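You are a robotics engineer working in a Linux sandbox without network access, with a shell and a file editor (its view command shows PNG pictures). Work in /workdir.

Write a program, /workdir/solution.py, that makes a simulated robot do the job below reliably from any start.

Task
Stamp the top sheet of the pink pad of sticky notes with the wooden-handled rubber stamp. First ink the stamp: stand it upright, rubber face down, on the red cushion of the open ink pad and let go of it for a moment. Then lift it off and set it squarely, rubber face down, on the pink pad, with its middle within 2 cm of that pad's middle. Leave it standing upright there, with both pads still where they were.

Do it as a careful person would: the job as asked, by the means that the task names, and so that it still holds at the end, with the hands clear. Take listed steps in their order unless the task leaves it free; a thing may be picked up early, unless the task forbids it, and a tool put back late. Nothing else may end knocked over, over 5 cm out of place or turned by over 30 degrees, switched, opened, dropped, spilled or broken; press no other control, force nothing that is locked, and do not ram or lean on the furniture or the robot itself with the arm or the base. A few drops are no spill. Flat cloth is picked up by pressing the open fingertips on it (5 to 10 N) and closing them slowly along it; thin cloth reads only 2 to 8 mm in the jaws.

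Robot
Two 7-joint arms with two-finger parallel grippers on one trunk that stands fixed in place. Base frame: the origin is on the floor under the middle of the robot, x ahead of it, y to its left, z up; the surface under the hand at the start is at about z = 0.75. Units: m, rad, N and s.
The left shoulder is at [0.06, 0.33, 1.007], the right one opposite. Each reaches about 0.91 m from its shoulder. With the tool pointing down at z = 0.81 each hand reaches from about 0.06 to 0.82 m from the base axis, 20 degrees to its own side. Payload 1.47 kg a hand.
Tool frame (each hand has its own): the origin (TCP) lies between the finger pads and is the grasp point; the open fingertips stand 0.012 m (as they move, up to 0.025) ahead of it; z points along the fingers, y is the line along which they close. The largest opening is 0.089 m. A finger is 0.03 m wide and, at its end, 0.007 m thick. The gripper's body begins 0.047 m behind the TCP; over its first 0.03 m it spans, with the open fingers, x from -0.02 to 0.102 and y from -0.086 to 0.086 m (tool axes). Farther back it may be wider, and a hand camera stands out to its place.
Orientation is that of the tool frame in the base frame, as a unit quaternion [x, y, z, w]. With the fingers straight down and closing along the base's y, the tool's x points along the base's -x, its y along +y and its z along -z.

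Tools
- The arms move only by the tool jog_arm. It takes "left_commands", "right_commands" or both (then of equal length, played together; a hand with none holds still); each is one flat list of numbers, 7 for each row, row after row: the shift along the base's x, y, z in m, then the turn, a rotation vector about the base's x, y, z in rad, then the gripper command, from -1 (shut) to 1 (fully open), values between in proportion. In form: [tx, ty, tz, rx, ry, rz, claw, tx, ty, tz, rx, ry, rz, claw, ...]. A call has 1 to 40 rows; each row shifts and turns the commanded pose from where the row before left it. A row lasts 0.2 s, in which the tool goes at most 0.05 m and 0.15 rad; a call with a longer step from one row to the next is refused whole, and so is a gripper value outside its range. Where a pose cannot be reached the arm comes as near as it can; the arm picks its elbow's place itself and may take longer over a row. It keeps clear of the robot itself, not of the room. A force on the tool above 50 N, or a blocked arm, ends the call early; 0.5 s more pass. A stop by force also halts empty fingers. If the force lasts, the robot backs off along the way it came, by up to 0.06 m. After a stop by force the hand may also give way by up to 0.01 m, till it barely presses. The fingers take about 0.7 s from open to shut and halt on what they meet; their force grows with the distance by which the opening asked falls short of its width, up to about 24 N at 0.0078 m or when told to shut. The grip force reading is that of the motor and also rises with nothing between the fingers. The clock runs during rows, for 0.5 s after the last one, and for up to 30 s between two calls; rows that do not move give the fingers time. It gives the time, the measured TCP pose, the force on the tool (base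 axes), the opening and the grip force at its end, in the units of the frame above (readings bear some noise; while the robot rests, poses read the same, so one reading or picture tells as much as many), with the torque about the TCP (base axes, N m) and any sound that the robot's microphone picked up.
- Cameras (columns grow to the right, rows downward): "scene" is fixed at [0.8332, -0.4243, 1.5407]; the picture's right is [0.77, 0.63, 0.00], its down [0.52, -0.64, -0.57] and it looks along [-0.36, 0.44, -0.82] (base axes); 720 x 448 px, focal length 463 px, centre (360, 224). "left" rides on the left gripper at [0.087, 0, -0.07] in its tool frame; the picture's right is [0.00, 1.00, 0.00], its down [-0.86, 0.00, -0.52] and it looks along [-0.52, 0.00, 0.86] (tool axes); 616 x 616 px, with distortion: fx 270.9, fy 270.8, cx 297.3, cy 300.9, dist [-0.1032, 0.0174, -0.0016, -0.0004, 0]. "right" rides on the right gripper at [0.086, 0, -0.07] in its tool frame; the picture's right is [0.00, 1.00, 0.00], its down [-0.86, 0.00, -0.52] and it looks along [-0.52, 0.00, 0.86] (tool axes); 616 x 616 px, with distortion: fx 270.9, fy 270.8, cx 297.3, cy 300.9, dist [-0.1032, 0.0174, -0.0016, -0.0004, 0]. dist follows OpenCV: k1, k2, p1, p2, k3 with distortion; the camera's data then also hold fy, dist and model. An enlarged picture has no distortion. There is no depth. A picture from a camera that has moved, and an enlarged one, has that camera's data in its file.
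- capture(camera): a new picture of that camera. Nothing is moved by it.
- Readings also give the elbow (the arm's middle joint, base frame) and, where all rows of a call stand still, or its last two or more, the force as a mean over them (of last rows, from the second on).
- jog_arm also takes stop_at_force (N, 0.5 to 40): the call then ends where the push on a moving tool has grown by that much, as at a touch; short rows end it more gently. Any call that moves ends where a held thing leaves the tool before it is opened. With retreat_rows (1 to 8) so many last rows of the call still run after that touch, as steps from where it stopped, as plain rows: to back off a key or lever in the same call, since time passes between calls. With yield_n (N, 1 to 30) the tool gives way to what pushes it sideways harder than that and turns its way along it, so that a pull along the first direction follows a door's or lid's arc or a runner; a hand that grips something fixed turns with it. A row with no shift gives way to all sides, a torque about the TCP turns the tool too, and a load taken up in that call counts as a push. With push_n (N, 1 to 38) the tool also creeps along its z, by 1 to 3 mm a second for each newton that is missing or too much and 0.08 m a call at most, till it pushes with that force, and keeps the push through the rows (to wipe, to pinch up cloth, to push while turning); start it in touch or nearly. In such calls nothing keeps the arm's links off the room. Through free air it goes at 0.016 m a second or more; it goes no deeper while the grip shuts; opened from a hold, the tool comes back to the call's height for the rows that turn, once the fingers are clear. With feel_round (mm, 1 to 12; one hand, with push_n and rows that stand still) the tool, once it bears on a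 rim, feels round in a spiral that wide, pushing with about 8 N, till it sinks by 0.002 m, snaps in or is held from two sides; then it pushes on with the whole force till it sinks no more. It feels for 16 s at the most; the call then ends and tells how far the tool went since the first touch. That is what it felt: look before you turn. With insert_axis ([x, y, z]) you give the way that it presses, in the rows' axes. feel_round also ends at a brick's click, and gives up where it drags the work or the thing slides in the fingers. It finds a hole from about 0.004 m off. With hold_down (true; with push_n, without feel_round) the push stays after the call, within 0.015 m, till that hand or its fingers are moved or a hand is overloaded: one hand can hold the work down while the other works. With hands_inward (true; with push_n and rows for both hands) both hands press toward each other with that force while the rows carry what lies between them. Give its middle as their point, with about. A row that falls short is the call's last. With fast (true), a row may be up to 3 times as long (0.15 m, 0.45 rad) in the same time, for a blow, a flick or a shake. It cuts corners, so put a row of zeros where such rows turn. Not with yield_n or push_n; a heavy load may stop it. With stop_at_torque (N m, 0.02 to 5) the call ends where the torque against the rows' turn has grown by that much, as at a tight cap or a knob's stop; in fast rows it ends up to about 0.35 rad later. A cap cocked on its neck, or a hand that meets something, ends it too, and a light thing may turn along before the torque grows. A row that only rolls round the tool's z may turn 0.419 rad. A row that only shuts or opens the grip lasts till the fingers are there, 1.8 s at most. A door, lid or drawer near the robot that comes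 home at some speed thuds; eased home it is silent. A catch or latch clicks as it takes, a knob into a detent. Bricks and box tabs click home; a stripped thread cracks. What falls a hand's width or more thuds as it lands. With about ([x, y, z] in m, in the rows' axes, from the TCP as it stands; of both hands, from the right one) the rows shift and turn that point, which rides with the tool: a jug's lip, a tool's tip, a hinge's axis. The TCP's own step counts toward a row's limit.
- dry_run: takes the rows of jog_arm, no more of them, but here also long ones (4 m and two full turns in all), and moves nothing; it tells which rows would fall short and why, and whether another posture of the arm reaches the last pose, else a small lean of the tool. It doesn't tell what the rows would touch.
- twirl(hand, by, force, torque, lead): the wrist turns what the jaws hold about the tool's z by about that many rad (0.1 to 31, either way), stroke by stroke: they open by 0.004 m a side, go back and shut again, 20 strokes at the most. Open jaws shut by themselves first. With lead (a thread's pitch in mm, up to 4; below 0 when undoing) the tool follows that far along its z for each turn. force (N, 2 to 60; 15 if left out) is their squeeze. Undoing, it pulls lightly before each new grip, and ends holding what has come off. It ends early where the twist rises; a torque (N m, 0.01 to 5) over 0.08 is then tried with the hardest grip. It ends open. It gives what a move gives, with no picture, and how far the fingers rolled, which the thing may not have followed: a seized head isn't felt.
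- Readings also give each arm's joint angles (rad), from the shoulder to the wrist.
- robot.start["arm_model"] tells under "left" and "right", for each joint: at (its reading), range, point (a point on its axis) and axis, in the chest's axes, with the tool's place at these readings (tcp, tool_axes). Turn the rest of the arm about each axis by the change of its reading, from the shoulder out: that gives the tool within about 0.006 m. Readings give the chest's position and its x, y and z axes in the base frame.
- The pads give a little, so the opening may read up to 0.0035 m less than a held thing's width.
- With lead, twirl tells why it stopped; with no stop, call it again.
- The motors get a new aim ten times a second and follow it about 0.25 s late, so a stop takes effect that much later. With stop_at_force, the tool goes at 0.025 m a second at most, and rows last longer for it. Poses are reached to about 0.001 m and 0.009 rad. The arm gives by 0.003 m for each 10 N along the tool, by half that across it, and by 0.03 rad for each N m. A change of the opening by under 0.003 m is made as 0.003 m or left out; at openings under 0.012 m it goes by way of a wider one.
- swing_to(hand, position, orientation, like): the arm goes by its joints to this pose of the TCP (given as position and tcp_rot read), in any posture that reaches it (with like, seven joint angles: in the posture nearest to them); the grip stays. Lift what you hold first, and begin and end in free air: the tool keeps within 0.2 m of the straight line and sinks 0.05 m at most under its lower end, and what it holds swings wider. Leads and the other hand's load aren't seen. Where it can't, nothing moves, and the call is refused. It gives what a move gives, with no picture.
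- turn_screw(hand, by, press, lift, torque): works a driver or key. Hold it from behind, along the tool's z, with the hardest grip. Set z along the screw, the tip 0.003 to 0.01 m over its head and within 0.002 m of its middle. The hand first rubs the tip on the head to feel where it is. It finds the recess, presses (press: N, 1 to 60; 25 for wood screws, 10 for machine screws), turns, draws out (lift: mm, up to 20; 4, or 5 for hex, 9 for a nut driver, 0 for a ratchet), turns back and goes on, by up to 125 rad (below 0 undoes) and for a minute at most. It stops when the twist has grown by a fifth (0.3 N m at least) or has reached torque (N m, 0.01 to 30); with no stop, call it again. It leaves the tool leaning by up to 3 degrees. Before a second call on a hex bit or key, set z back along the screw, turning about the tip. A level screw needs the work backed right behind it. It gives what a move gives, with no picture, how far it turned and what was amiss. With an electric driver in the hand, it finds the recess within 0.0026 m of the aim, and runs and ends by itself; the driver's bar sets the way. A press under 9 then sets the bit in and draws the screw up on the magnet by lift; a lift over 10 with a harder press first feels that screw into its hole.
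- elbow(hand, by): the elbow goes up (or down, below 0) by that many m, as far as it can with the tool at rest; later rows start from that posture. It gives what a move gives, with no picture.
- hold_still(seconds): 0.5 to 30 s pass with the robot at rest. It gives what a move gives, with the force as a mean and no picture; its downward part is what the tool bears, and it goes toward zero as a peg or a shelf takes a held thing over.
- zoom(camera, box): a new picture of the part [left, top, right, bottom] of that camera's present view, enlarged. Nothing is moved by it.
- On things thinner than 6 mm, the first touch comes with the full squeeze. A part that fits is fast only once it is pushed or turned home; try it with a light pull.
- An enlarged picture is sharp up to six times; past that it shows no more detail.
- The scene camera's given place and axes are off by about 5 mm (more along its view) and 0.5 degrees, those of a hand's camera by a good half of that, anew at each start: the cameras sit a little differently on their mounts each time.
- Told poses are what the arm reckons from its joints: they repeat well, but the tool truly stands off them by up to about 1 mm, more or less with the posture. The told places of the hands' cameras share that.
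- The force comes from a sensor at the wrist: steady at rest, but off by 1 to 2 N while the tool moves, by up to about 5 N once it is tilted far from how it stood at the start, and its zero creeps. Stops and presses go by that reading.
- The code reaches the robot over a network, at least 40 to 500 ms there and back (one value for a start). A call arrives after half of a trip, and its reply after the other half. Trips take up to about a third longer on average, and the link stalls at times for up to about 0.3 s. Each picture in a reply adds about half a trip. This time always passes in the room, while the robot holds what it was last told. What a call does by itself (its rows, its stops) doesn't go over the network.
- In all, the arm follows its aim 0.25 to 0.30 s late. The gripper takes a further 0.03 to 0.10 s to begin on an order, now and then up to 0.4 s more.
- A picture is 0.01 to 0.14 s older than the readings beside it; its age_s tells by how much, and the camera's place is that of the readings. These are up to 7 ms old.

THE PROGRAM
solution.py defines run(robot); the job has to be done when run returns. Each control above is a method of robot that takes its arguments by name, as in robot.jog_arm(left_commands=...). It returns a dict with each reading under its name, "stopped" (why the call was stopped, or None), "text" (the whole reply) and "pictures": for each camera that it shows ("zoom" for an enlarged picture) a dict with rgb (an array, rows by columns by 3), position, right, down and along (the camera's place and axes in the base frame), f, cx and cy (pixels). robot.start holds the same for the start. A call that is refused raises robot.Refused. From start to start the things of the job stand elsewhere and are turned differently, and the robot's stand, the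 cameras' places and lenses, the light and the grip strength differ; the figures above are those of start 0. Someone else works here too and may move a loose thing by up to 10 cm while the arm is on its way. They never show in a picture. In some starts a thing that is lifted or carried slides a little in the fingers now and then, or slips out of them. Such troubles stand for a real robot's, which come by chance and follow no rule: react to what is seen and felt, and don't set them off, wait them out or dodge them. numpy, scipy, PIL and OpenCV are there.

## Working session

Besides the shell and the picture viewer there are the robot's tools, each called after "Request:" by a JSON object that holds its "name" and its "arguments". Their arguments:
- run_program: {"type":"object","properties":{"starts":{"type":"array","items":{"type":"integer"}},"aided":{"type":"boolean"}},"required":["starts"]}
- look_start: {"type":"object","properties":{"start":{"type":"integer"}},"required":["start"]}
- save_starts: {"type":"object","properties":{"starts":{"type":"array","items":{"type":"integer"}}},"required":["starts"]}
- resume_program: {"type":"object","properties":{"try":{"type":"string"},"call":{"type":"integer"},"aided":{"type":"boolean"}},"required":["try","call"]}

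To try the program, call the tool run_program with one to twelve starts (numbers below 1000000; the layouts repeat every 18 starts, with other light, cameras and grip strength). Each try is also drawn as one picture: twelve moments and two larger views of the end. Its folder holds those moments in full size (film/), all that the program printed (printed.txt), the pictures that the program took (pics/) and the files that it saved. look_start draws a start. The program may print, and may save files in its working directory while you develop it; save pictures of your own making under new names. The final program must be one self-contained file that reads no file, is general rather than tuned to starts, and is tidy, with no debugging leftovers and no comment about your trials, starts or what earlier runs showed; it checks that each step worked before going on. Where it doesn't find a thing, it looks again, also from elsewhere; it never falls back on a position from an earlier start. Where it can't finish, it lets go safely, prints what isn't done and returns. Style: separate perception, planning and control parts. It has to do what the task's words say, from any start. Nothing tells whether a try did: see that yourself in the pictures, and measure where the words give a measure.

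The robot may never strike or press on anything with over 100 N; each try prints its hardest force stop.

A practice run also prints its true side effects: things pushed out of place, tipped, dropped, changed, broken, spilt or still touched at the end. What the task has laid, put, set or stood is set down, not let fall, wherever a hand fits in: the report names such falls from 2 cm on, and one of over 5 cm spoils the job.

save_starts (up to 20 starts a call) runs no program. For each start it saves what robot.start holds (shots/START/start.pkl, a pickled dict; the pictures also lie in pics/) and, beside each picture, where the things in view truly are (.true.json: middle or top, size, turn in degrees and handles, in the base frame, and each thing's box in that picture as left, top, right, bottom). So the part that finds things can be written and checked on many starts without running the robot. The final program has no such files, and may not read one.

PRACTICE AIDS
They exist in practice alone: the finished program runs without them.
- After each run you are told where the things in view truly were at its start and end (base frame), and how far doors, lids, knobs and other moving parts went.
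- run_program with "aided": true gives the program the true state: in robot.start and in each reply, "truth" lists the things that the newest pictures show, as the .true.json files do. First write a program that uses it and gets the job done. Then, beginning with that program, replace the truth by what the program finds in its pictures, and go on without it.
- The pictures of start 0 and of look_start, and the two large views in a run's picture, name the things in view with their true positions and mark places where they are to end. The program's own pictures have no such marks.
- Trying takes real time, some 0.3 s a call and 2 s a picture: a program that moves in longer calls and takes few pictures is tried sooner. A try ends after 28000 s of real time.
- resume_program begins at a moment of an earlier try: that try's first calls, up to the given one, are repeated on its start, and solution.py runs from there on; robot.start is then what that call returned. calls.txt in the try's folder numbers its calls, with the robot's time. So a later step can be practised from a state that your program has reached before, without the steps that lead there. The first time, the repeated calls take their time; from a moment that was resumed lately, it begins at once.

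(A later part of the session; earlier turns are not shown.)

View /workdir/pics/m.png

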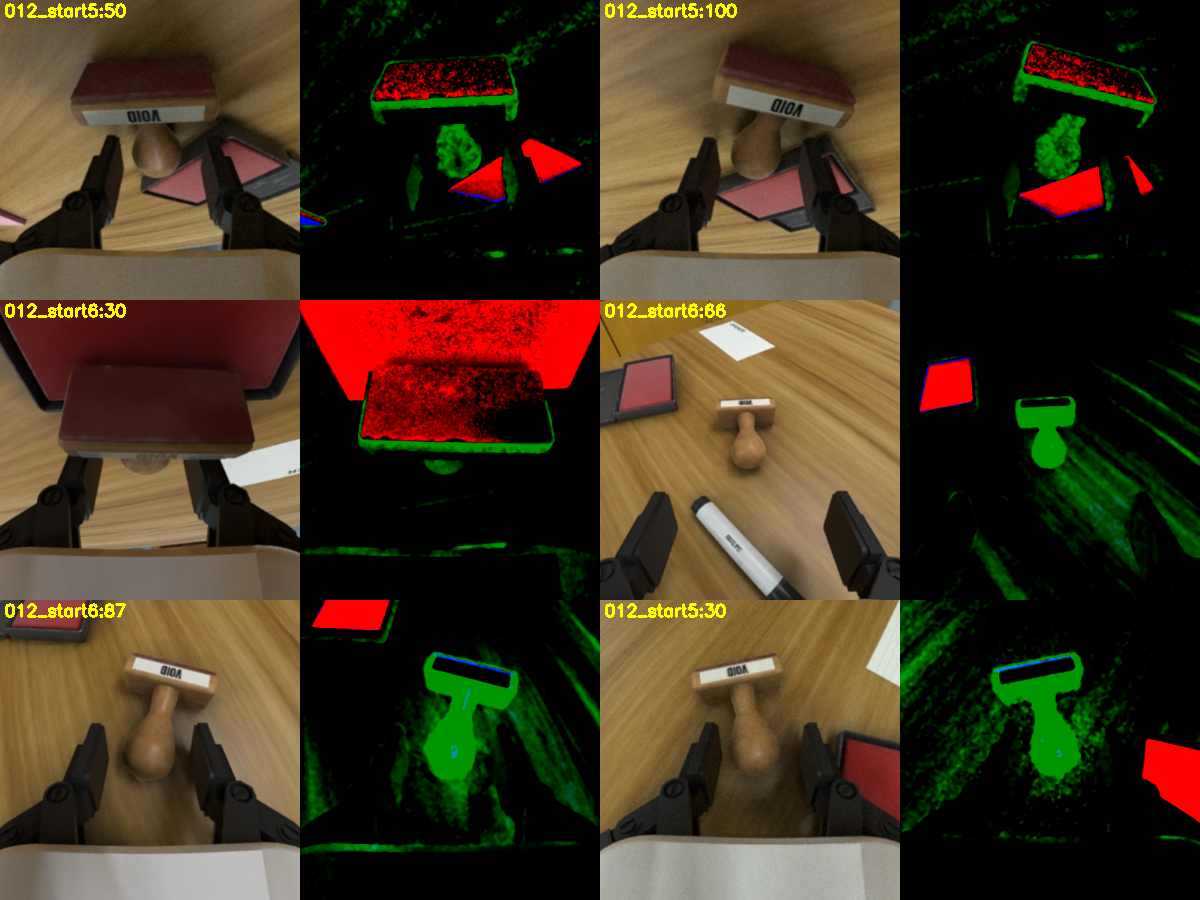

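```bash
cd /workdir && wc -l src/*.py && cat build.sh && cat src/a_head.py src/b_percept.py
```

```text
   86 src/a_head.py
  358 src/b_percept.py
  192 src/c_plan.py
  131 src/d_control.py
  319 src/e_job.py
 1086 total
# build.sh [dev [extra]]
cat src/[a-e]_*.py > final.py
cp final.py per.py
cp final.py solution.py
[ "$1" = dev ] && cat dev_tail.py $2 >> solution.py
python3 -m py_compile solution.py
"""Ink a rubber stamp on the ink pad, then stand it on the pink sticky notes.

Perception fits the outlines of the known shapes to colour maps of the pictures.
Planning picks the hand and a grasp that reach both ends of a carry.
Control moves the arms, and the job ties these together and checks each step.
"""
from contextlib import suppress
from dataclasses import dataclass

import cv2
import numpy as np
from scipy.spatial.transform import Rotation

UP = np.array([0.0, 0.0, 1.0])
TABLE_Z = 0.75


# ---------------------------------------------------------------- geometry

def unit(vectors):
    return vectors / (np.linalg.norm(vectors, axis=-1, keepdims=True) + 1e-12)


def wrap(angle, period=2 * np.pi):
    return (angle + period / 2) % period - period / 2


def about(axis, angle=1.0):
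    """The matrix of a turn about an axis."""
    return cv2.Rodrigues(np.asarray(axis, float) * angle)[0]


def turn_vector(rotation):
    return Rotation.from_matrix(rotation).as_rotvec()


def distance(a, b):
    """Horizontal distance of two points."""
    return float(np.hypot(a[0] - b[0], a[1] - b[1]))


@dataclass(eq=False)
class Pose:
    position: np.ndarray
    rotation: np.ndarray

    def __matmul__(self, other):
        return Pose(self.place(other.position), self.rotation @ other.rotation)

    def inverse(self):
        return Pose(-self.position @ self.rotation, self.rotation.T)

    def place(self, points):
        return np.asarray(points) @ self.rotation.T + self.position

    def shifted(self, by):
        return Pose(self.position + by, self.rotation)

    def turned(self, rotation, pivot):
        return Pose(pivot + rotation @ (self.position - pivot), rotation @ self.rotation)

    def axis(self, index):
        return self.rotation[:, index]

    def near(self, other, metres, radians):
        return (np.linalg.norm(self.position - other.position) <= metres
                and np.linalg.norm(turn_vector(self.rotation @ other.rotation.T)) <= radians)

    @property
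    def yaw(self):
        return np.arctan2(-self.rotation[0, 1], self.rotation[1, 1])

    @property
    def tilt(self):
        return np.arccos(np.clip(self.rotation[2, 2], -1, 1))

    @property
    def lean(self):
        """Of a tool, from fingers straight down; positive with its camera on the low side."""
        return np.arctan2(-self.rotation[2, 0], -self.rotation[2, 2])


def standing(position, yaw):
    return Pose(np.array(position, float), about(UP, yaw))


# ---------------------------------------------------------------- perception

def slab(length, width, levels, corner=0.0):
    """Corner points of a box round the z axis, with its upright edges chamfered."""
    return np.array([[sx * (length / 2 - dx), sy * (width / 2 - corner + dx), z]
                     for sx in (-1, 1) for sy in (-1, 1) for dx in {0.0, corner} for z in levels])


def lathe(profile):
    """Points of a solid of revolution, given as (height, radius) pairs."""
    angles = np.linspace(0, 2 * np.pi, 24, endpoint=False)
    return np.array([[r * np.cos(a), r * np.sin(a), z] for z, r in profile for a in angles])


@dataclass(eq=False)
class Shape:
    """A thing as convex parts in its own frame, and the colour map that shows it."""
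    name: str
    colour: str
    parts: list
    period: float = 2 * np.pi   # the turn about z after which it looks the same
    spill_penalty: float = 1.0  # how much its colour outside the outline counts against a pose
    height: float = TABLE_Z     # of its frame when it stands on the table
    patches: tuple = ()         # flat shapes of other colours on it, each with the way it faces


KNOB = np.array([0.0, 0.0, 0.061])
KNOB_WIDTH = 0.031
LABEL = Shape("label", None, [slab(0.049, 0.0, [0.005, 0.014]) - [0, 0.015, 0]])
RUBBER = Shape("rubber", "any red", [slab(0.059, 0.029, [0.0, 0.0045])])
STAMP = Shape("stamp", "wood", [
    slab(0.0605, 0.0302, [0.002, 0.015], corner=0.0015),
    lathe([(0.015, 0.009), (0.035, 0.0067)]),
    lathe([(0.035, 0.0067), (0.055, 0.0147), (0.061, 0.0154), (0.066, 0.0147), (0.072, 0.0098),
           (0.077, 0.0005)]),
], patches=((LABEL, [0, -1, 0]), (RUBBER, [0, 0, -1])))
CUSHION = Shape("ink cushion", "red", [slab(0.100, 0.062, [0.0])], np.pi, 3.0, TABLE_Z + 0.014)
NOTES = Shape("pink pad", "pink", [slab(0.076, 0.076, [0.0])], np.pi / 2, 3.0, TABLE_Z + 0.010)
OPEN_FINGER = np.array([[x, y, z] for x in (-0.0145, 0.0155) for y, z in
                        ((0.0445, 0.0105), (0.0512, 0.0105), (0.0528, -0.022), (0.0445, -0.022))])
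FINGERS = Shape("open fingers", "dark", [OPEN_FINGER, OPEN_FINGER * [1, -1, 1]])
WORK_AREA = (np.array([0.28, -0.62]), np.array([0.95, 0.36]))


def ramp(values, zero, one):
    return np.clip((values - zero) / (one - zero), 0, 1)


def share_of_peak(image, size):
    """Each value as a share of the highest near it, which keeps blur from widening a patch."""
    return image / (cv2.dilate(image, np.ones((size, size))) + 1)


def grid(low, high, step):
    xs, ys = (np.arange(a, b + step / 2, step) for a, b in zip(low, high))
    return np.stack(np.meshgrid(xs, ys, [0.0]), axis=-1).reshape(-1, 3)


class View:
    """One picture: its camera and, for each colour of the job, a map from 0 to 1."""

    def __init__(self, picture):
        self.camera = picture
        self.eye = np.array(picture["position"], float)
        self.axes = np.array([picture["right"], picture["down"], picture["along"]], float)
        rgb = cv2.GaussianBlur(picture["rgb"].astype(np.float32), (0, 0), 0.9)
        r, g, b = rgb[..., 0], rgb[..., 1], rgb[..., 2]
        hue = np.degrees(np.arctan2(np.sqrt(3) * (g - b), 2 * r - g - b))
        saturation = (r - rgb.min(axis=2)) / (r + 1)
        # Colours are taken relative to the table's, which cancels the camera's colour cast.
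        woody = (hue > 25) & (hue < 50) & (saturation > 0.28)
        redder = self._table_median(hue, woody, 38.0) - hue
        red_ratio, blue_ratio = (np.log((channel + 2) / (g + 2)) for channel in (r, b))
        red_ratio -= self._table_median(red_ratio, woody, 0.22)
        blue_ratio -= self._table_median(blue_ratio, woody, -0.53)
        lit, overexposed = ramp(r, 20, 40), ramp(r, 245, 254)
        red = ramp(red_ratio, 0.18, 0.3) * ramp(blue_ratio, 0.18, 0.3) * lit
        pink = (ramp(red_ratio + 0.1 * overexposed, -0.11, -0.04) * ramp(red_ratio, 0.28, 0.18)
                * ramp(blue_ratio, 0.3, 0.42) * ramp(blue_ratio, 1.15, 1.0) * ramp(r, 45, 65))
        # This mix of the ratios is the same in shade and in glare, and higher on the stamp than the table.
        wood = (ramp(red_ratio + 0.35 * blue_ratio, 0.015, 0.064) * ramp(redder, 26, 18)
                * ramp(saturation, 0.18, 0.3) * lit)
        self.maps = {"wood": cv2.medianBlur(wood.astype(np.float32), 5),
                     "any red": red,
                     "red": red * ramp(share_of_peak((r - g) * red, 11), 0.3, 0.8),
                     "pink": pink * ramp(share_of_peak(r * pink, 41), 0.55, 0.8),
                     "dark": ramp(r / self._table_median(r, woody, 130.0), 0.75, 0.35),
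                     "table": woody * ramp(np.abs(redder), 12, 9)}

    def _table_median(self, image, woody, usual):
        values = self._sample(np.where(woody, image, np.nan), grid(*WORK_AREA, 0.005) + TABLE_Z * UP)
        values = values[np.isfinite(values)]
        return np.median(values) if len(values) > 200 else usual

    def pixels(self, points):
        """Where points show in the picture; far outside it for those out of sight."""
        local = ((points - self.eye) @ self.axes.T).astype(np.float32)
        depth = np.maximum(local[..., 2], 1e-3)
        x, y = local[..., 0] / depth, local[..., 1] / depth
        rr = x * x + y * y
        hidden = rr > 4
        camera = self.camera
        if camera.get("dist") is not None:
            k1, k2, p1, p2, k3 = map(float, camera["dist"])
            rr = np.minimum(rr, 4)
            gain = 1 + rr * (k1 + rr * (k2 + rr * k3))
            x, y = (x * gain + 2 * p1 * x * y + p2 * (rr + 2 * x * x),
                    y * gain + 2 * p2 * x * y + p1 * (rr + 2 * y * y))
        u = camera["cx"] + camera["f"] * x
        v = camera["cy"] + camera.get("fy", camera["f"]) * y
        return np.where(hidden, -99, u).astype(np.float32), np.where(hidden, -99, v).astype(np.float32)

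    def _sample(self, image, points):
        u, v = (np.ravel(c) for c in self.pixels(points))
        rows = -(-len(u) // 1024)
        u, v = (np.resize(c, (rows, 1024)) for c in (u, v))
        values = cv2.remap(image.astype(np.float32, copy=False), u, v, cv2.INTER_LINEAR,
                           borderMode=cv2.BORDER_CONSTANT, borderValue=float("nan"))
        return values.ravel()[:points.size // 3].reshape(points.shape[:-1])

    def sample(self, colour, points):
        """The colour map at these points of the room; NaN outside the picture."""
        return self._sample(self.maps[colour], points)

    def pixel_size(self, point):
        return np.linalg.norm(point - self.eye) / self.camera["f"]


def rim(points, eye, spacing):
    """Evenly spaced points on a convex part's outline, their normals, and those of its sides."""
    rays = points - eye
    ahead = unit(rays.mean(axis=0))
    side = unit(np.cross(ahead, np.eye(3)[np.argmin(np.abs(ahead))]))
    depths = rays @ ahead
    flat = rays @ np.array([side, np.cross(ahead, side)]).T * (depths.mean() / depths)[:, None]
    order = cv2.convexHull((flat * 1000).astype(np.float32), returnPoints=False).ravel()
    order = np.append(order, order[0])
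    planes = unit(np.cross(rays[order[:-1]], rays[order[1:]]))
    planes *= -np.sign(planes @ ahead)[:, None]
    way = np.append(0, np.cumsum(np.linalg.norm(np.diff(flat[order], axis=0), axis=1)))
    at = np.arange(spacing / 2, way[-1], spacing)
    samples = np.stack([np.interp(at, way, column) for column in points[order].T], axis=1)
    return samples, planes[np.searchsorted(way, at) - 1], planes


def outline(shape, pose, eye, spacing):
    """The shape's and its patches' borders as seen from the eye: (shape, points, outward normals)."""
    towards_eye = unit(pose.inverse().place(eye))
    patches = [patch for patch, facing in shape.patches if towards_eye @ facing > 0.08]
    owners = [shape] * len(shape.parts) + patches
    rims = [rim(pose.place(part), eye, spacing) for owner in (shape, *patches) for part in owner.parts]
    points, normals = (np.vstack([each[k] for each in rims]) for k in (0, 1))
    sources = np.repeat(owners, [len(samples) for samples, _, _ in rims])
    rays = points - eye + 0.002 * np.array([-normals, normals])
    shown = np.full(rays.shape[:2], None)  # what is seen just inside and just outside each point
    for owner, (_, _, planes) in zip(owners, rims):
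        shown[(rays @ planes.T).max(axis=-1) < 0] = owner
    # Where a patch borders on the shape's own colour, that colour's edge is the one to go by.
    inward = (shown[0] == sources) & (sources != shape) & (shown[1] == shape)
    free = (shown[0] == sources) & (shown[1] != sources) & ~inward
    normals[inward] *= -1
    borders = [(shape, free & (sources == shape) | inward)]
    borders += [(patch, free & (sources == patch)) for patch in patches if patch.colour]
    return [(owner, points[kept], normals[kept]) for owner, kept in borders if kept.any()]


def contrast(view, borders, gap, shift=0.0):
    """Mean drop of the colours across their borders."""
    drops = [view.sample(shape.colour, points + shift - gap * normals)
             - view.sample(shape.colour, points + shift + gap * normals) * shape.spill_penalty
             for shape, points, normals in borders]
    return np.nan_to_num(np.concatenate(drops, axis=-1)).mean(axis=-1)


def find_edges(view, borders, reach, width):
    """The borders' points and normals, how far along each the colour drops, and by how much."""
    step = width / 3
    count = int(np.ceil(reach / step)) + 3
    offsets = np.arange(-count, count + 1) * step
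    values = np.vstack([view.sample(shape.colour, points[:, None] + offsets[:, None] * normals[:, None])
                        for shape, points, normals in borders])
    windows = np.lib.stride_tricks.sliding_window_view(values, 7, axis=1)
    drops = np.nan_to_num(windows @ np.array([1, 1, 1, 0, -1, -1, -1]) / 3)
    offsets = offsets[3:-3]
    best = np.argmax(drops * (1 - 0.4 * (offsets / offsets[-1]) ** 2), axis=1)
    strength = drops[np.arange(len(best)), best]
    near = np.abs(np.arange(len(offsets)) - best[:, None]) <= 2
    weights = near * np.maximum(drops - 0.5 * strength[:, None], 0) + 1e-9
    points, normals = (np.vstack([border[k] for border in borders]) for k in (1, 2))
    return points, normals, weights @ offsets / weights.sum(axis=1), strength


@dataclass(eq=False)
class Sighting:
    pose: Pose
    score: float    # contrast along the outline, 0 to 1
    support: float  # share of the outline that has an edge on it


LEAST_SCORE, CLEAR_SCORE = 0.3, 0.45
ON_PLANE = np.array([0.02, 0.02, 0, 0, 0, 0.5])
IN_FINGERS = np.array([0.0003, 0.0003, 0.004, 0.1, 0.1, 0.1])
ANYHOW = np.array([0.02, 0.02, 0.01, 0.15, 0.15, 0.5])


def best_of(sightings):
    return max(sightings, key=lambda sighting: sighting.score, default=None)


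def edge_width(view, pose):
    return max(0.0018, 2 * view.pixel_size(pose.position))


def judge(views, shape, pose):
    """The sighting of a shape in exactly this pose."""
    marks = []
    for view in views:
        width = edge_width(view, pose)
        borders = outline(shape, pose, view.eye, 0.0025)
        _, _, offsets, strength = find_edges(view, borders, 2 * width, width)
        marks.append((contrast(view, borders, 1.2 * width),
                      np.mean((strength > 0.2) & (np.abs(offsets) < 0.7 * width))))
    return Sighting(pose, *map(float, np.mean(marks, axis=0)))


def fit(views, shape, guess, spread=ON_PLANE):
    """Draw the outline onto the pictures' edges; spread is the guess's error in x, y, z and turns."""
    pose, total = guess, np.zeros(6)
    width = max(edge_width(view, guess) for view in views)
    for reach in np.maximum([0.008, 0.006, 0.005, 0.004, 0.003, 0.003, 0.002, 0.002], width):
        edges = [find_edges(view, outline(shape, pose, view.eye, 0.0025), reach, width) for view in views]
        points, normals, offsets, strength = map(np.concatenate, zip(*edges))
        pivot = pose.place(shape.parts[-1].mean(axis=0))
        slopes = np.hstack([normals, np.cross(points - pivot, normals)]) * spread
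        change = np.zeros(6)
        for _ in range(3):
            misses = (offsets - slopes @ change) / (0.3 * reach)
            weights = ramp(strength, 0.12, 0.5) / (1 + misses ** 2) ** 2 / (0.6 * reach) ** 2
            weighted = slopes.T * weights
            change = np.linalg.solve(weighted @ slopes + np.eye(6), weighted @ offsets - total)
        total += change
        change = change * spread
        pose = pose.turned(about(change[3:]), pivot).shifted(change[:3])
    return judge(views, shape, pose)


def search(view, shape, rests, low, high, count=3):
    """The best sightings within an x-y box; rests are the poses the thing may have at x = y = 0."""
    step, tile = 0.006, 0.06
    shifts = grid(np.full(2, (step - tile) / 2), np.full(2, (tile - step) / 2), step)
    middle, reach = (low + high) / 2, np.maximum(np.ceil((high - low) / tile - 1e-6) - 1, 0) * tile / 2
    guesses = []
    for centre in grid(middle - reach, middle + reach, tile):
        if not np.nansum(view.sample(shape.colour, centre + shifts + rests[0].position)) > 2:
            continue
        for rest in rests:
            scores = contrast(view, outline(shape, rest.shifted(centre), view.eye, 0.007), 0.004,
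                              shifts[:, None])
            guesses.append((scores.max(), rest.shifted(centre + shifts[scores.argmax()])))
    guesses.sort(key=lambda guess: -guess[0])
    places = []
    for score, guess in guesses:
        if score < max(0.05, 0.5 * guesses[0][0]):
            break
        place = next((p for p in places if distance(p[0].position, guess.position) < 0.035), None)
        if place is None and len(places) < count:
            places.append([guess])
        elif place is not None and len(place) < 6:
            place.append(guess)
    return [best_of(fit([view], shape, guess) for guess in place) for place in places]


def turns_of(pose, period, step):
    """The pose turned about the upright through its origin, in steps through one period."""
    return [pose.turned(about(UP, yaw), pose.position) for yaw in np.arange(0, period - 0.01, step)]


def rests_like(shape, pose):
    """The poses at x = y = 0 in which the thing rests as it does in this one."""
    return turns_of(pose.shifted(pose.position * [-1, -1, 0]), shape.period, shape.period / 16)


def upright_rests(shape):
    return rests_like(shape, standing(shape.height * UP, 0.0))


def fallen_rests():
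    """The stamp's poses on a long side, and those on an end of its block and its knob."""
    families = []
    for axis, angle, height in (([1, 0, 0], np.pi / 2, 0.016), ([0, 1, 0], 1.88, 0.034)):
        lying = [Pose((TABLE_Z + height) * UP, about(axis, sign * angle)) for sign in (-1, 1)]
        families.append([rest for pose in lying for rest in rests_like(STAMP, pose)])
    return families


def around(position, reach):
    return position[:2] - reach, position[:2] + reach


def locate(views, shape, families, area):
    """The pose that the views bear out best, as the clearest of them shows it; None if none does."""
    best, best_total = None, 0.0
    for view in views:
        for found in (s for rests in families for s in search(view, shape, rests, *area)):
            if found.score < LEAST_SCORE:
                continue
            position = found.pose.position
            rest = found.pose.shifted(position * [-1, -1, 0])
            others = [s for other in views if other is not view
                      for s in search(other, shape, [rest], *around(position, 0.03), count=1)]
            total = found.score + 0.9 * sum(max(s.score - 0.15, 0) for s in others)
            if total > best_total:
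                best, best_total = found, total
    return best


def resting_stamp(views, area):
    """The stamp's pose, standing, lying or leaning on something, from views of two sides; or None."""
    guesses = []
    for view in views:
        for rests in (upright_rests(STAMP), *fallen_rests()):
            for found in search(view, STAMP, rests, *area, count=2):
                ray = view.eye - found.pose.position
                guesses += [found.pose.shifted(lift * ray / ray[2]) for lift in (0.0, 0.012)]
    best = best_of(fit(views, STAMP, guess, ANYHOW) for guess in guesses)
    if best is None or best.score < LEAST_SCORE:
        return None
    pose = fit(views, STAMP, best.pose, ANYHOW).pose
    return standing(pose.position, pose.yaw) if pose.tilt < 0.1 else pose


def held_stamp(view, gripped, pinch_axis):
    """The stamp's pose in the fingers: as it was gripped, unless it is clearly seen to have slid."""
    slid = fit([view], STAMP, gripped, IN_FINGERS)
    if slid.score > CLEAR_SCORE and not slid.pose.near(gripped, 0.009, 0.11):
        return slid.pose
    kept = fit([view], STAMP, gripped, ON_PLANE / 4)
    if kept.score > CLEAR_SCORE:
        return kept.pose
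    swings = (gripped.turned(about(pinch_axis, angle), gripped.place(KNOB))
              for angle in np.radians(np.arange(-90, 91, 12)))
    swung = best_of(fit([view], STAMP, guess, IN_FINGERS) for guess in swings)
    return swung.pose if swung.score > max(kept.score + 0.12, LEAST_SCORE) else gripped


def bareness(views, place, radius):
    """The share of the table round this place that the views show to be bare."""
    shifts = grid(np.full(2, -radius), np.full(2, radius), 0.005)
    points = np.append(place[:2], TABLE_Z) + shifts[np.linalg.norm(shifts, axis=1) <= radius]
    return np.nan_to_num([view.sample("table", points) for view in views]).max(axis=0).mean()


def mount_error(view, tool):
    """How far a hand camera sits off its told place (tool axes), by where it shows the open fingers."""
    seen = fit([view], FINGERS, tool, np.array([0.005, 0.005, 0.005, 0, 0, 0]))
    return -tool.inverse().place(seen.pose.position) if seen.support > 0.6 else None
```

```bash
cd /workdir && cat src/c_plan.py src/d_control.py
```

```text
# ---------------------------------------------------------------- planning

STAND_OFF = 0.08           # from where the hand looks before it grips and after it lets go
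CARRY_GAP = 0.044          # under the carried stamp: it clears the low things on the table
LOOK_Z = TABLE_Z + 0.15    # of the hand while it inspects the stamp
TRAVEL_Z = TABLE_Z + 0.22  # of the empty hand
BEST_LEAN = np.radians(10)  # at which the hand's camera sees both the knob and the block
FINGER_SWEEP = np.array([[x, y, z] for x in (-0.015, 0.015) for y in (-0.033, -0.016, 0.016, 0.033)
                         for z in (0.0, 0.012, 0.024)])
HAND_BODY = np.vstack([slab(0.122, 0.172, [-0.047]) + [0.041, 0, 0], slab(0.11, 0.11, [-0.12])])


def tool_rotation(heading, lean=0.0):
    return about(UP, heading) @ about([0, 1, 0], np.pi - lean)


def backed_off(tool):
    return tool.shifted(-STAND_OFF * tool.axis(2))


def carrying(tool, held):
    """The tool pose straight over this one at which the held stamp is at carrying height."""
    lowest = (tool @ held).place(np.vstack(STAMP.parts))[:, 2].min()
    return tool.shifted((TABLE_Z + CARRY_GAP - lowest) * UP)


def floor_under(points, pads):
    """The height of the table or of the pad under each point; pads maps their shapes to their poses."""
    heights = np.full(len(points), TABLE_Z)
    for pad, pose in pads.items():
        over = np.abs(pose.inverse().place(points)[:, :2]) < pad.parts[0][:, :2].max(axis=0) + 0.007
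        heights[over.all(axis=1)] = pad.height + 0.001
    return heights


def goals_on(pad, pad_pose):
    """The poses of the stamp in the middle of a pad, with its edges along the pad's."""
    return turns_of(pad_pose, 2 * np.pi, pad.period)


def goals_standing(place):
    return turns_of(standing([*place[:2], TABLE_Z], 0.0), 2 * np.pi, np.pi / 6)


def goals_facing(stamp, place, shoulder):
    """Poses of a fallen stamp at this place from which that shoulder's arm can right it."""
    moved = stamp.shifted((place - stamp.place(KNOB / 2)) * [1, 1, 0])
    turned = (moved.turned(about(UP, yaw), place) for yaw in np.radians(np.arange(0, 360, 15)))
    return [goal for goal in turned if unit(goal.axis(2)[:2]) @ unit((shoulder - place)[:2]) > 0.8]


class Reach:
    """Where one arm can put its tool, judged by its link lengths and the roll of its wrist."""

    def __init__(self, start, side):
        model = start["arm_model"][side]
        shoulder, elbow, wrist = np.array(model["point"])[[0, 3, 4]]
        forward, hand = np.array(model["tool_axes"][2]), model["tcp"] - wrist
        self.shoulder = shoulder + start["chest position"]
        self.stretch = np.linalg.norm(elbow - shoulder) + np.linalg.norm(wrist - elbow)
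        self.hand_length = hand @ forward
        self.hand_offset = np.linalg.norm(hand - self.hand_length * forward)
        self.shoulder_sense = np.sign(model["axis"][0][2])
        self.roll_sense = np.sign(-forward @ model["axis"][6])

    def bearing(self, position):
        return np.arctan2(*(position - self.shoulder)[1::-1])

    def wind(self, tool):
        """How far the wrist is rolled from the middle of its range."""
        return wrap(tool.yaw - self.bearing(tool.position) - np.pi)

    def twist(self, tool, wind, target):
        """The turn about the upright from tool to target that doesn't roll the wrist past its end."""
        change = self.wind(target) - wind
        if abs(wrap(change)) < 0.3:
            change = wrap(change)
        return change + self.bearing(target.position) - self.bearing(tool.position)

    def slack(self, tool):
        """How much the arm lacks of being fully stretched."""
        wrist = tool.position - self.hand_length * tool.axis(2) - self.shoulder
        along = wrist @ tool.axis(2)
        across = np.linalg.norm(wrist - along * tool.axis(2))
        return self.stretch - np.hypot(along, across - self.hand_offset)

    def strain(self, tool):
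        """A cost for nearing the arm's limits at this pose or just off it; infinite beyond them."""
        slack = min(self.slack(tool.shifted(0.04 * UP)), self.slack(backed_off(tool)) + 0.01)
        wind = abs(self.wind(tool))
        if slack < 0.012 or wind > 2.8:
            return np.inf
        return 30 * max(0.05 - slack, 0) + 2 * max(wind - 2.5, 0)

    def drawn_in(self, tool):
        """The tool pose, moved towards the shoulder if the arm is too short for it."""
        inward = unit((self.shoulder - tool.position) * [1, 1, 0])
        return tool.shifted(1.3 * max(0.035 - self.slack(tool), 0) * inward)

    def risen(self, tool):
        return self.drawn_in(tool.shifted(max(TRAVEL_Z - tool.position[2], 0) * UP))

    def viewpoints(self, place):
        """Two poses side by side from which the hand's camera sees this place; aslant if it is far."""
        heading = self.bearing(place) + np.pi
        slant = np.clip(1.5 * (distance(place, self.shoulder) - 0.45), 0, 0.45)
        over = Pose(np.append(place[:2], LOOK_Z), tool_rotation(heading, -slant))
        return [self.drawn_in(over.shifted(about(UP, heading) @ [0.02 + 0.15 * slant, side, 0]))
                for side in (-0.06, 0.06)]

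    def ready_pose(self, tool):
        """A pose in free air on the way to this one, with the same wind of the wrist."""
        span = distance(tool.position, self.shoulder)
        position = self.shoulder + (tool.position - self.shoulder) * np.clip(span, 0.35, 0.55) / span
        return Pose(np.append(position[:2], TRAVEL_Z), tool_rotation(tool.yaw))

    def posture(self, tool):
        """Rough joint angles for a tool that points down, with the elbow up over the arm's line."""
        return [float(self.shoulder_sense * self.bearing(tool.position)), 0.5, 0.0, 1.7, 0.0, 1.1,
                float(self.roll_sense * self.wind(tool))]


@dataclass(eq=False)
class Carry:
    """One way to move the stamp: the tool's poses as it grips and as it lets go."""
    side: str
    grasp: Pose
    release: Pose
    held: Pose
    cost: float

    @property
    def way(self):
        return [backed_off(self.grasp), self.grasp, carrying(self.grasp, self.held),
                carrying(self.release, self.held), self.release, backed_off(self.release)]

    def resembles(self, other):
        return (self.side == other.side and self.grasp.near(other.grasp, 0.03, 0.3)
                and self.release.near(other.release, 0.03, 0.3))


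def clears_table(tool):
    return tool.axis(2)[2] < -0.3 and tool.place(HAND_BODY)[:, 2].min() > TABLE_Z + 0.025


def grasps(stamp, pads):
    """Tool poses that pinch the knob across the stamp's axis, each with a cost for a scant hold."""
    knob = stamp.place(KNOB)
    lying = stamp.tilt > 1
    depth = 0.011 if lying else 0.003  # of the knob's middle beyond the TCP
    for heading in np.radians(np.arange(0, 360, 10)):
        for lean in np.radians(np.arange(-65, 36, 5)):
            rotation = tool_rotation(heading, lean)
            _, along_y, along_z = stamp.axis(2) @ rotation
            if abs(along_y) > 0.3 or along_z > 0.6:
                continue
            grasp = Pose(knob - depth * rotation[:, 2], rotation)
            if lying:
                # The fingers stay above the pads, and above whatever the knob lies on.
                sweep = grasp.place(FINGER_SWEEP)
                floor = np.maximum(floor_under(sweep, pads), knob[2] - KNOB_WIDTH / 2)
                grasp = grasp.shifted(max((floor + 0.002 - sweep[:, 2]).max(), 0) * UP)
            x, _, z = grasp.inverse().place(knob)
            scant = max(abs(x) - 0.006, z - 0.017, 0)
            if scant < 0.0055 and clears_table(grasp):
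                yield grasp, 150 * scant + lying * abs(along_y)


def plan_carries(side, reach, wind, stamp, pads, goals, handicap):
    """The ways for one arm, whose wrist now has this wind, to move the stamp to one of the goals."""
    carries = []
    for grasp, cost in grasps(stamp, pads):
        held, grasp_wind = grasp.inverse() @ stamp, reach.wind(grasp)
        cost += handicap + 0.1 * abs(grasp_wind - wind) + reach.strain(grasp)
        for goal in goals if cost < np.inf else []:
            release = goal @ held.inverse()
            if release.lean < np.radians(-36) or not clears_table(release):
                continue
            total = (cost + 2 * abs(release.lean - BEST_LEAN) + (release.lean < -0.05)
                     + reach.strain(release) + 0.2 * abs(reach.twist(grasp, grasp_wind, release)))
            if total < np.inf:
                carries.append(Carry(side, grasp, release, held, total))
    return carries


def plan_releases(reach, tool, wind, held, goals):
    """The tool poses that put the held stamp on one of the goals, the easiest first."""
    releases = [goal @ held.inverse() for goal in goals]
    return sorted((r for r in releases if abs(reach.wind(r)) < 2.95 and clears_table(r)),
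                  key=lambda r: min(reach.strain(r), 3) + 0.2 * abs(reach.twist(tool, wind, r)))


# ---------------------------------------------------------------- control

OPEN, AJAR, SHUT = 1.0, 0.17, -1.0
MOST_ROWS = 40


class Setback(Exception):
    """A step failed in a way that another attempt may mend."""


class Arm:
    """One arm and its gripper; a move that doesn't end as asked raises Setback."""

    def __init__(self, robot, side):
        self.robot, self.side = robot, side
        self.reach = Reach(robot.start, side)
        self.reply = robot.start
        self.claw = OPEN
        self.in_posture = False

    def reading(self, name):
        return self.reply[f"{self.side}_{name}"]

    @property
    def pose(self):
        return Pose(np.array(self.reading("position")),
                    Rotation.from_quat(self.reading("tcp_rot")).as_matrix())

    @property
    def wind(self):
        roll = self.reach.roll_sense * self.reading("joint angles")[6]
        return roll + wrap(self.reach.wind(self.pose) - roll)

    @property
    def holds_something(self):
        return self.claw == SHUT and self.reading("opening") > 0.006

    @property
    def holds_knob(self):
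        return self.claw == SHUT and abs(self.reading("opening") - KNOB_WIDTH) < 0.007

    def _rows(self, way, step, turn):
        pose, wind, rows = self.pose, self.wind, []
        for target in way:
            twist = self.reach.twist(pose, wind, target)
            swing = turn_vector(about(UP, -twist) @ target.rotation @ pose.rotation.T)
            shift = target.position - pose.position
            count = 1 + int(max(np.linalg.norm(shift) / step, (abs(twist) + np.linalg.norm(swing)) / turn))
            stages = [about(UP, twist * s) @ about(swing, s) for s in np.linspace(0, 1, count + 1)]
            rows += [[*shift / count, *turn_vector(b @ a.T), self.claw] for a, b in zip(stages, stages[1:])]
            wind += twist + self.reach.bearing(pose.position) - self.reach.bearing(target.position)
            pose = target
        return rows

    def _commands(self, rows):
        return {f"{self.side}_commands": np.ravel(rows).tolist()}

    def can_follow(self, way):
        rows = self._rows(way, 0.15, 0.45)[:MOST_ROWS]
        return "would fall short" not in self.robot.dry_run(**self._commands(rows))["text"]

    def move(self, *way, step=0.04, turn=0.13, **options):
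        """Go through these poses; True if a touch that the options ask for ended the move."""
        rows = self._rows(way, step, turn)
        for first in range(0, len(rows), MOST_ROWS):
            self.reply = self.robot.jog_arm(**self._commands(rows[first:first + MOST_ROWS]), **options)
            stopped = self.reply["stopped"]
            if stopped and "as much as was asked" in stopped:
                return True
            if stopped:
                raise Setback(stopped)
        if not self.pose.near(way[-1], 0.006, 0.06):
            self.in_posture = False
            raise Setback(f"the {self.side} hand fell short")
        return False

    def rise(self):
        if self.pose.position[2] < TRAVEL_Z - 0.03:
            with suppress(Setback):
                self.move(self.reach.risen(self.pose))

    def travel(self, target):
        """Take the empty hand up, then to a pose in free air, with the elbow up."""
        self.rise()
        try:
            self.reply = self.robot.swing_to(
                hand=self.side, position=target.position.tolist(), like=self.reach.posture(target),
                orientation=Rotation.from_matrix(target.rotation).as_quat().tolist())
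        except self.robot.Refused:
            self.move(target)
        self.in_posture = True

    def grip(self, claw):
        if claw != self.claw:
            self.claw = claw
            self.reply = self.robot.jog_arm(**self._commands([[0.0] * 6 + [claw]]))

    def touch_down(self, lowest):
        """Lower the held thing till it bears on something with a light push; False if it never does."""
        hanging = self.reading("contact_force")[2]
        for _ in range(3):
            if not self.move(lowest, step=0.005, stop_at_force=3):
                return False
            self.move(self.pose.shifted(-0.002 * UP))
            if self.reading("contact_force")[2] - hanging > 1.2:
                return True
        return False


class Eyes:
    """Takes pictures, and corrects each hand camera's place by how it shows the open fingers."""

    def __init__(self, robot, arms):
        self.robot, self.arms = robot, arms
        self.mount_errors = {side: [] for side in arms}

    def view(self, camera, reply=None):
        view = View((reply or self.robot.capture(camera=camera))["pictures"][camera])
        if camera in self.arms:
            arm, errors = self.arms[camera], self.mount_errors[camera]
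            error = mount_error(view, arm.pose) if arm.claw == OPEN else None
            if error is not None:
                errors.append(error)
            if errors:
                view.eye += arm.pose.rotation @ np.median(errors, axis=0)
        return view

    def all_views(self, reply=None):
        return [self.view(camera, reply) for camera in ("scene", *self.arms)]
```

```bash
cd /workdir && cat src/e_job.py
```

```text
# ---------------------------------------------------------------- the job

PADS = (CUSHION, NOTES)
ATTEMPTS = 10
MOVED_BY = 0.13  # how far from its last place a thing is looked for first
PARKED = {"left": Pose(np.array([0.31, 0.40, 1.06]), tool_rotation(-0.9)),
          "right": Pose(np.array([0.31, -0.40, 1.06]), tool_rotation(0.9))}
LOOKOUTS = [("right", 0.50, -0.42, 0.6), ("left", 0.50, 0.14, -1.2), ("right", 0.52, -0.15, -0.8),
            ("right", 0.50, -0.10, 3.2)]  # hand, x, y and heading


class Unfinished(Exception):
    """The job cannot be carried on."""


class Job:
    def __init__(self, robot):
        self.arms = {side: Arm(robot, side) for side in PARKED}
        self.eyes = Eyes(robot, self.arms)
        self.start_views = self.eyes.all_views(robot.start)
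        self.places = {}        # where each thing was last seen
        self.bare_place = None  # where there is room to put a fallen stamp
        self.disturbed = False  # whether the stamp may have fallen over
        self.misses = 0         # how often the stamp wasn't where a search had put it
        self.failed = []        # carries that the arm could not follow
        self.blocked = []       # grasps at which the fingers met something else
        self.parked = set()
        self.arm = None
        self.carry = None
        self.gripped = None     # the stamp's pose in the tool frame as it was gripped
        self.held = None        # and as it was last seen

    # ---- finding things

    def rests(self, shape):
        return [upright_rests(shape)] + (fallen_rests() if shape is STAMP and self.disturbed else [])

    def outlooks(self):
        """Sets of views: from where the hands are, with the arms aside, then from over the table."""
        yield self.start_views or self.eyes.all_views()
        self.start_views = None
        for side in self.arms:
            self.park(side)
        yield self.eyes.all_views()
        for side, x, y, heading in LOOKOUTS:
            self.use(side).travel(Pose(np.array([x, y, TRAVEL_Z]), tool_rotation(heading)))
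            yield [self.eyes.view(side), self.eyes.view("scene")]

    def find(self, shape):
        """Search the table, from more places each time that a search has misled."""
        views = []
        for count, more in enumerate(self.outlooks()):
            views += more
            if count >= min(self.misses, 3):
                seen = locate(views, shape, self.rests(shape), WORK_AREA)
                if seen:
                    self.places[shape] = seen.pose
                    return
        raise Unfinished(f"the {shape.name} was not found")

    def spot(self, view, pad, least_score=LEAST_SCORE):
        """Look for a pad near its last place, and note where it is; False if it doesn't show."""
        seen = locate([view], pad, self.rests(pad), around(self.places[pad].position, MOVED_BY))
        if not seen or seen.score < least_score:
            return False
        self.places[pad] = seen.pose
        return True

    def spot_stamp(self, view):
        """Note where the stamp is; False unless it rests as it did, close to its last place."""
        last = self.places[STAMP]
        seen = locate([view], STAMP, [rests_like(STAMP, last)], around(last.position, MOVED_BY))
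        if seen:
            self.places[STAMP] = seen.pose
        return bool(seen) and distance(seen.pose.place(KNOB), last.place(KNOB)) < 0.03

    def inspect(self):
        """Look round the stamp's last place from two sides, to see where and how it now rests."""
        place = self.places[STAMP].place(KNOB / 2)
        arm, views = self.use(self.main_arm().side), []
        viewpoints = arm.reach.viewpoints(place)
        arm.travel(arm.reach.risen(viewpoints[0]))
        for tool in viewpoints:
            with suppress(Setback):
                arm.move(tool)
            views.append(self.eyes.view(arm.side))
            for pad in PADS:
                self.spot(views[-1], pad, CLEAR_SCORE)
        stamp = resting_stamp(views, around(place, MOVED_BY))
        if stamp is None:
            del self.places[STAMP]
            self.misses += 1
            raise Setback("the stamp is not near its last place")
        self.places[STAMP], place = stamp, stamp.place(KNOB / 2)
        between_pads = np.mean([self.places[pad].position for pad in PADS], axis=0)
        self.bare_place = max([place, *grid(*around(between_pads, 0.09), 0.02)],
                              key=lambda p: bareness(views, p, 0.065) - 0.2 * distance(p, place))

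    # ---- choosing and placing the arms

    def park(self, side):
        if side not in self.parked:
            self.arms[side].travel(PARKED[side])
            self.parked.add(side)

    def use(self, side):
        """Make this arm the working one, with the other out of its way."""
        self.start_views = None
        self.park(next(other for other in self.arms if other != side))
        self.parked.discard(side)
        self.arm = self.arms[side]
        return self.arm

    def main_arm(self):
        return min(self.arms.values(), key=lambda arm: max(
            distance(arm.reach.shoulder, place.position) for place in self.places.values()))

    def carries(self, pad):
        """Ways to move the stamp onto the pad, best first; then ways to a better grip on a fallen one."""
        stamp, pads, main = self.places[STAMP], {p: self.places[p] for p in PADS}, self.main_arm()
        choices = [(goals_on(pad, pads[pad]), pads)]
        if stamp.tilt > 0.2:
            facing = goals_facing(stamp, self.bare_place, main.reach.shoulder)
            # As a last resort the fingers feel for room beside a pad.
            choices += [(goals_standing(self.bare_place), pads), (facing, pads), (facing, {})]
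        for goals, obstacles in choices:
            carries = [carry for side, arm in self.arms.items() for carry in plan_carries(
                side, arm.reach, arm.wind, stamp, obstacles, goals, handicap=0.0 if arm is main else 1.5)]
            yield from sorted(carries, key=lambda carry: carry.cost)

    def choose_carry(self, pad):
        """The best carry that an arm can follow; that arm is left ready to begin it."""
        for carry in self.carries(pad):
            if (any(carry.resembles(other) for other in self.failed)
                    or any(carry.grasp.near(other, 0.02, 0.3) for other in self.blocked)):
                continue
            arm = self.use(carry.side)
            if arm.in_posture and arm.pose.near(carry.way[0], 0.2, 0.7) and arm.can_follow(carry.way):
                return carry
            with suppress(Setback):
                arm.travel(arm.reach.ready_pose(carry.grasp))
                if arm.can_follow(carry.way):
                    return carry
            self.failed.append(carry)
        raise Unfinished(f"no hand reaches both the stamp and the {pad.name}")

    # ---- moving the stamp

    def hover_over_stamp(self, pad):
        """Bring a hand to the stamp, and plan the carry anew by what its camera shows from there."""
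        self.carry = self.choose_carry(pad)
        for _ in range(5):
            self.arm.move(self.carry.way[0])
            if not self.spot_stamp(self.eyes.view(self.arm.side)):
                raise Setback("the stamp is not where it was seen")
            looked_from, former = self.arm.pose, self.carry
            self.carry = self.choose_carry(pad)
            if looked_from.near(self.carry.way[0], 0.03, 0.4):
                return
            if not self.carry.resembles(former):
                self.failed.append(former)  # so as not to go back and forth between two
        raise Setback("the stamp's place stays unsure")

    def pick_up(self, pad):
        self.hover_over_stamp(pad)
        arm, stamp, grasp = self.arm, self.places[STAMP], self.carry.grasp
        arm.move(backed_off(grasp))
        arm.grip(claw_round(stamp))
        if arm.move(grasp.shifted(0.03 * UP), grasp, step=0.005, stop_at_force=5):
            self.blocked.append(grasp)
            raise Setback("the fingers met something on their way to the knob")
        seen = fit([self.eyes.view(arm.side)], STAMP, stamp)
        if seen.score < LEAST_SCORE or distance(seen.pose.place(KNOB), stamp.place(KNOB)) > 0.01:
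            raise Setback("the knob is not between the fingers")
        arm.grip(SHUT)
        if not arm.holds_knob:
            arm.grip(claw_round(stamp))
            self.blocked.append(grasp)
            raise Setback("the fingers missed the knob")
        held = arm.pose.inverse() @ (seen.pose if seen.support > 0.6 else stamp)
        self.gripped = self.held = held.shifted(held.place(KNOB) * [0, -1, 0])  # the jaws centre the knob
        arm.move(carrying(arm.pose, self.held), step=0.015)

    def check_hold(self):
        """Make sure that the stamp is in the fingers and note how it sits there; gives the view."""
        arm = self.arm
        if not arm.holds_knob:
            raise Setback("the stamp has slipped out")
        view = self.eyes.view(arm.side)
        self.held = arm.pose.inverse() @ held_stamp(view, arm.pose @ self.gripped, arm.pose.axis(1))
        return view

    def release_pose(self, pad):
        arm, goals = self.arm, goals_on(pad, self.places[pad])
        for release in plan_releases(arm.reach, arm.pose, arm.wind, self.held, goals):
            if arm.pose.near(release, 0.05, 0.1) or arm.can_follow([carrying(release, self.held), release]):
                return release
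        raise Setback(f"the {pad.name} is out of reach with this grip")

    def carry_over(self, tool):
        self.arm.move(carrying(self.arm.pose, self.held), carrying(tool, self.held), step=0.025, turn=0.1)

    def hover_over(self, pad):
        """Bring the stamp over the pad, following the pad if it has been moved; gives the release pose."""
        release = self.release_pose(pad)
        for _ in range(5):
            self.carry_over(release)
            if not self.spot(self.check_hold(), pad):
                seen = locate(self.eyes.all_views(), pad, self.rests(pad), WORK_AREA)
                if not seen:
                    del self.places[pad]
                    raise Setback(f"the {pad.name} is not where it was seen")
                self.places[pad] = seen.pose
            release = self.release_pose(pad)
            if self.arm.pose.near(carrying(release, self.held), 0.02, 0.2):
                self.carry_over(release)
                return release
        raise Setback(f"the place of the {pad.name} stays unsure")

    def put_on(self, pad):
        """Set the held stamp down on the pad, and let go once the pad bears it."""
        for _ in range(3):
            release = self.hover_over(pad)
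            # The first descent ends above the table, in case the pad has gone meanwhile.
            for overrun in (0.007, 0.02):
                bears = self.arm.touch_down(release.shifted(-overrun * UP))
                self.spot(self.check_hold(), pad, CLEAR_SCORE)
                if not stands_on(pad, self.places[pad], self.arm.pose @ self.held):
                    break
                if bears:
                    self.let_go()
                    stamp = self.places[STAMP]
                    self.places[STAMP] = standing([*stamp.position[:2], pad.height], stamp.yaw)
                    return
        raise Setback(f"the stamp would not settle on the {pad.name}")

    def let_go(self):
        self.places[STAMP] = self.arm.pose @ self.held
        self.arm.grip(claw_round(self.places[STAMP]))
        with suppress(Setback):
            self.arm.move(backed_off(self.arm.pose), step=0.02)

    def check_standing(self, pad):
        view = self.eyes.view(self.arm.side)
        self.spot(view, pad)
        if not (self.spot_stamp(view) and stands_on(pad, self.places[pad], self.places[STAMP])):
            raise Setback(f"the stamp does not stand in the middle of the {pad.name}")

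    def put_aside(self, tool):
        """Lower the held stamp onto whatever is under this tool pose, and let go."""
        arm = self.arm
        with suppress(Setback):
            self.carry_over(tool)
        if arm.holds_something:
            with suppress(Setback):
                arm.touch_down(arm.pose.shifted((TABLE_Z + 0.01 - arm.pose.position[2]) * UP))
        if arm.holds_something:
            self.let_go()

    def free_hand(self):
        """Put a held stamp back where it was taken from, and take the hand up and open it."""
        arm = self.arm
        if arm is None:
            return
        if arm.holds_something:
            self.put_aside(self.carry.grasp)
        if arm.claw == SHUT:
            self.places[STAMP] = arm.pose @ self.held  # about where it slipped out
        arm.rise()
        arm.grip(OPEN)

    def stand_stamp_on(self, pad):
        self.disturbed, self.misses, self.failed, self.blocked = False, 0, [], []
        for _ in range(ATTEMPTS):
            try:
                for shape in (*PADS, STAMP):
                    if shape not in self.places:
                        self.find(shape)
                if self.disturbed:
                    self.inspect()
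                self.pick_up(pad)
                if not stands_on(pad, self.places[pad], self.carry.release @ self.carry.held):
                    self.put_aside(self.carry.release)
                    raise Setback("the fallen stamp needs another grip")
                self.put_on(pad)
                self.check_standing(pad)
                return
            except Setback as setback:
                print(f"Trying again: {setback}")
                if self.carry and not self.arm.in_posture:
                    self.failed.append(self.carry)
                self.disturbed = True
            finally:
                self.free_hand()
        raise Unfinished(f"{ATTEMPTS} attempts failed")


def claw_round(stamp):
    """How wide the fingers are round the knob: narrow when it lies, as they are then near the table."""
    return AJAR if stamp.tilt > 1 else OPEN


def stands_on(pad, pad_pose, stamp):
    """Whether the stamp is upright in the middle of the pad, with its edges along the pad's."""
    return (distance(stamp.position, pad_pose.position) < 0.012 and stamp.tilt < 0.2
            and abs(wrap(stamp.yaw - pad_pose.yaw, pad.period)) < 0.2)


def run(robot):
    job = Job(robot)
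    for index, pad in enumerate(PADS):
        try:
            job.stand_stamp_on(pad)
        except (Unfinished, robot.Refused) as reason:
            left = " or the ".join(pad.name for pad in PADS[index:])
            print(f"Not done: the stamp was not stood on the {left}, as {reason}.")
            break
    else:
        print("Done: the inked stamp stands on the pink pad.")
```

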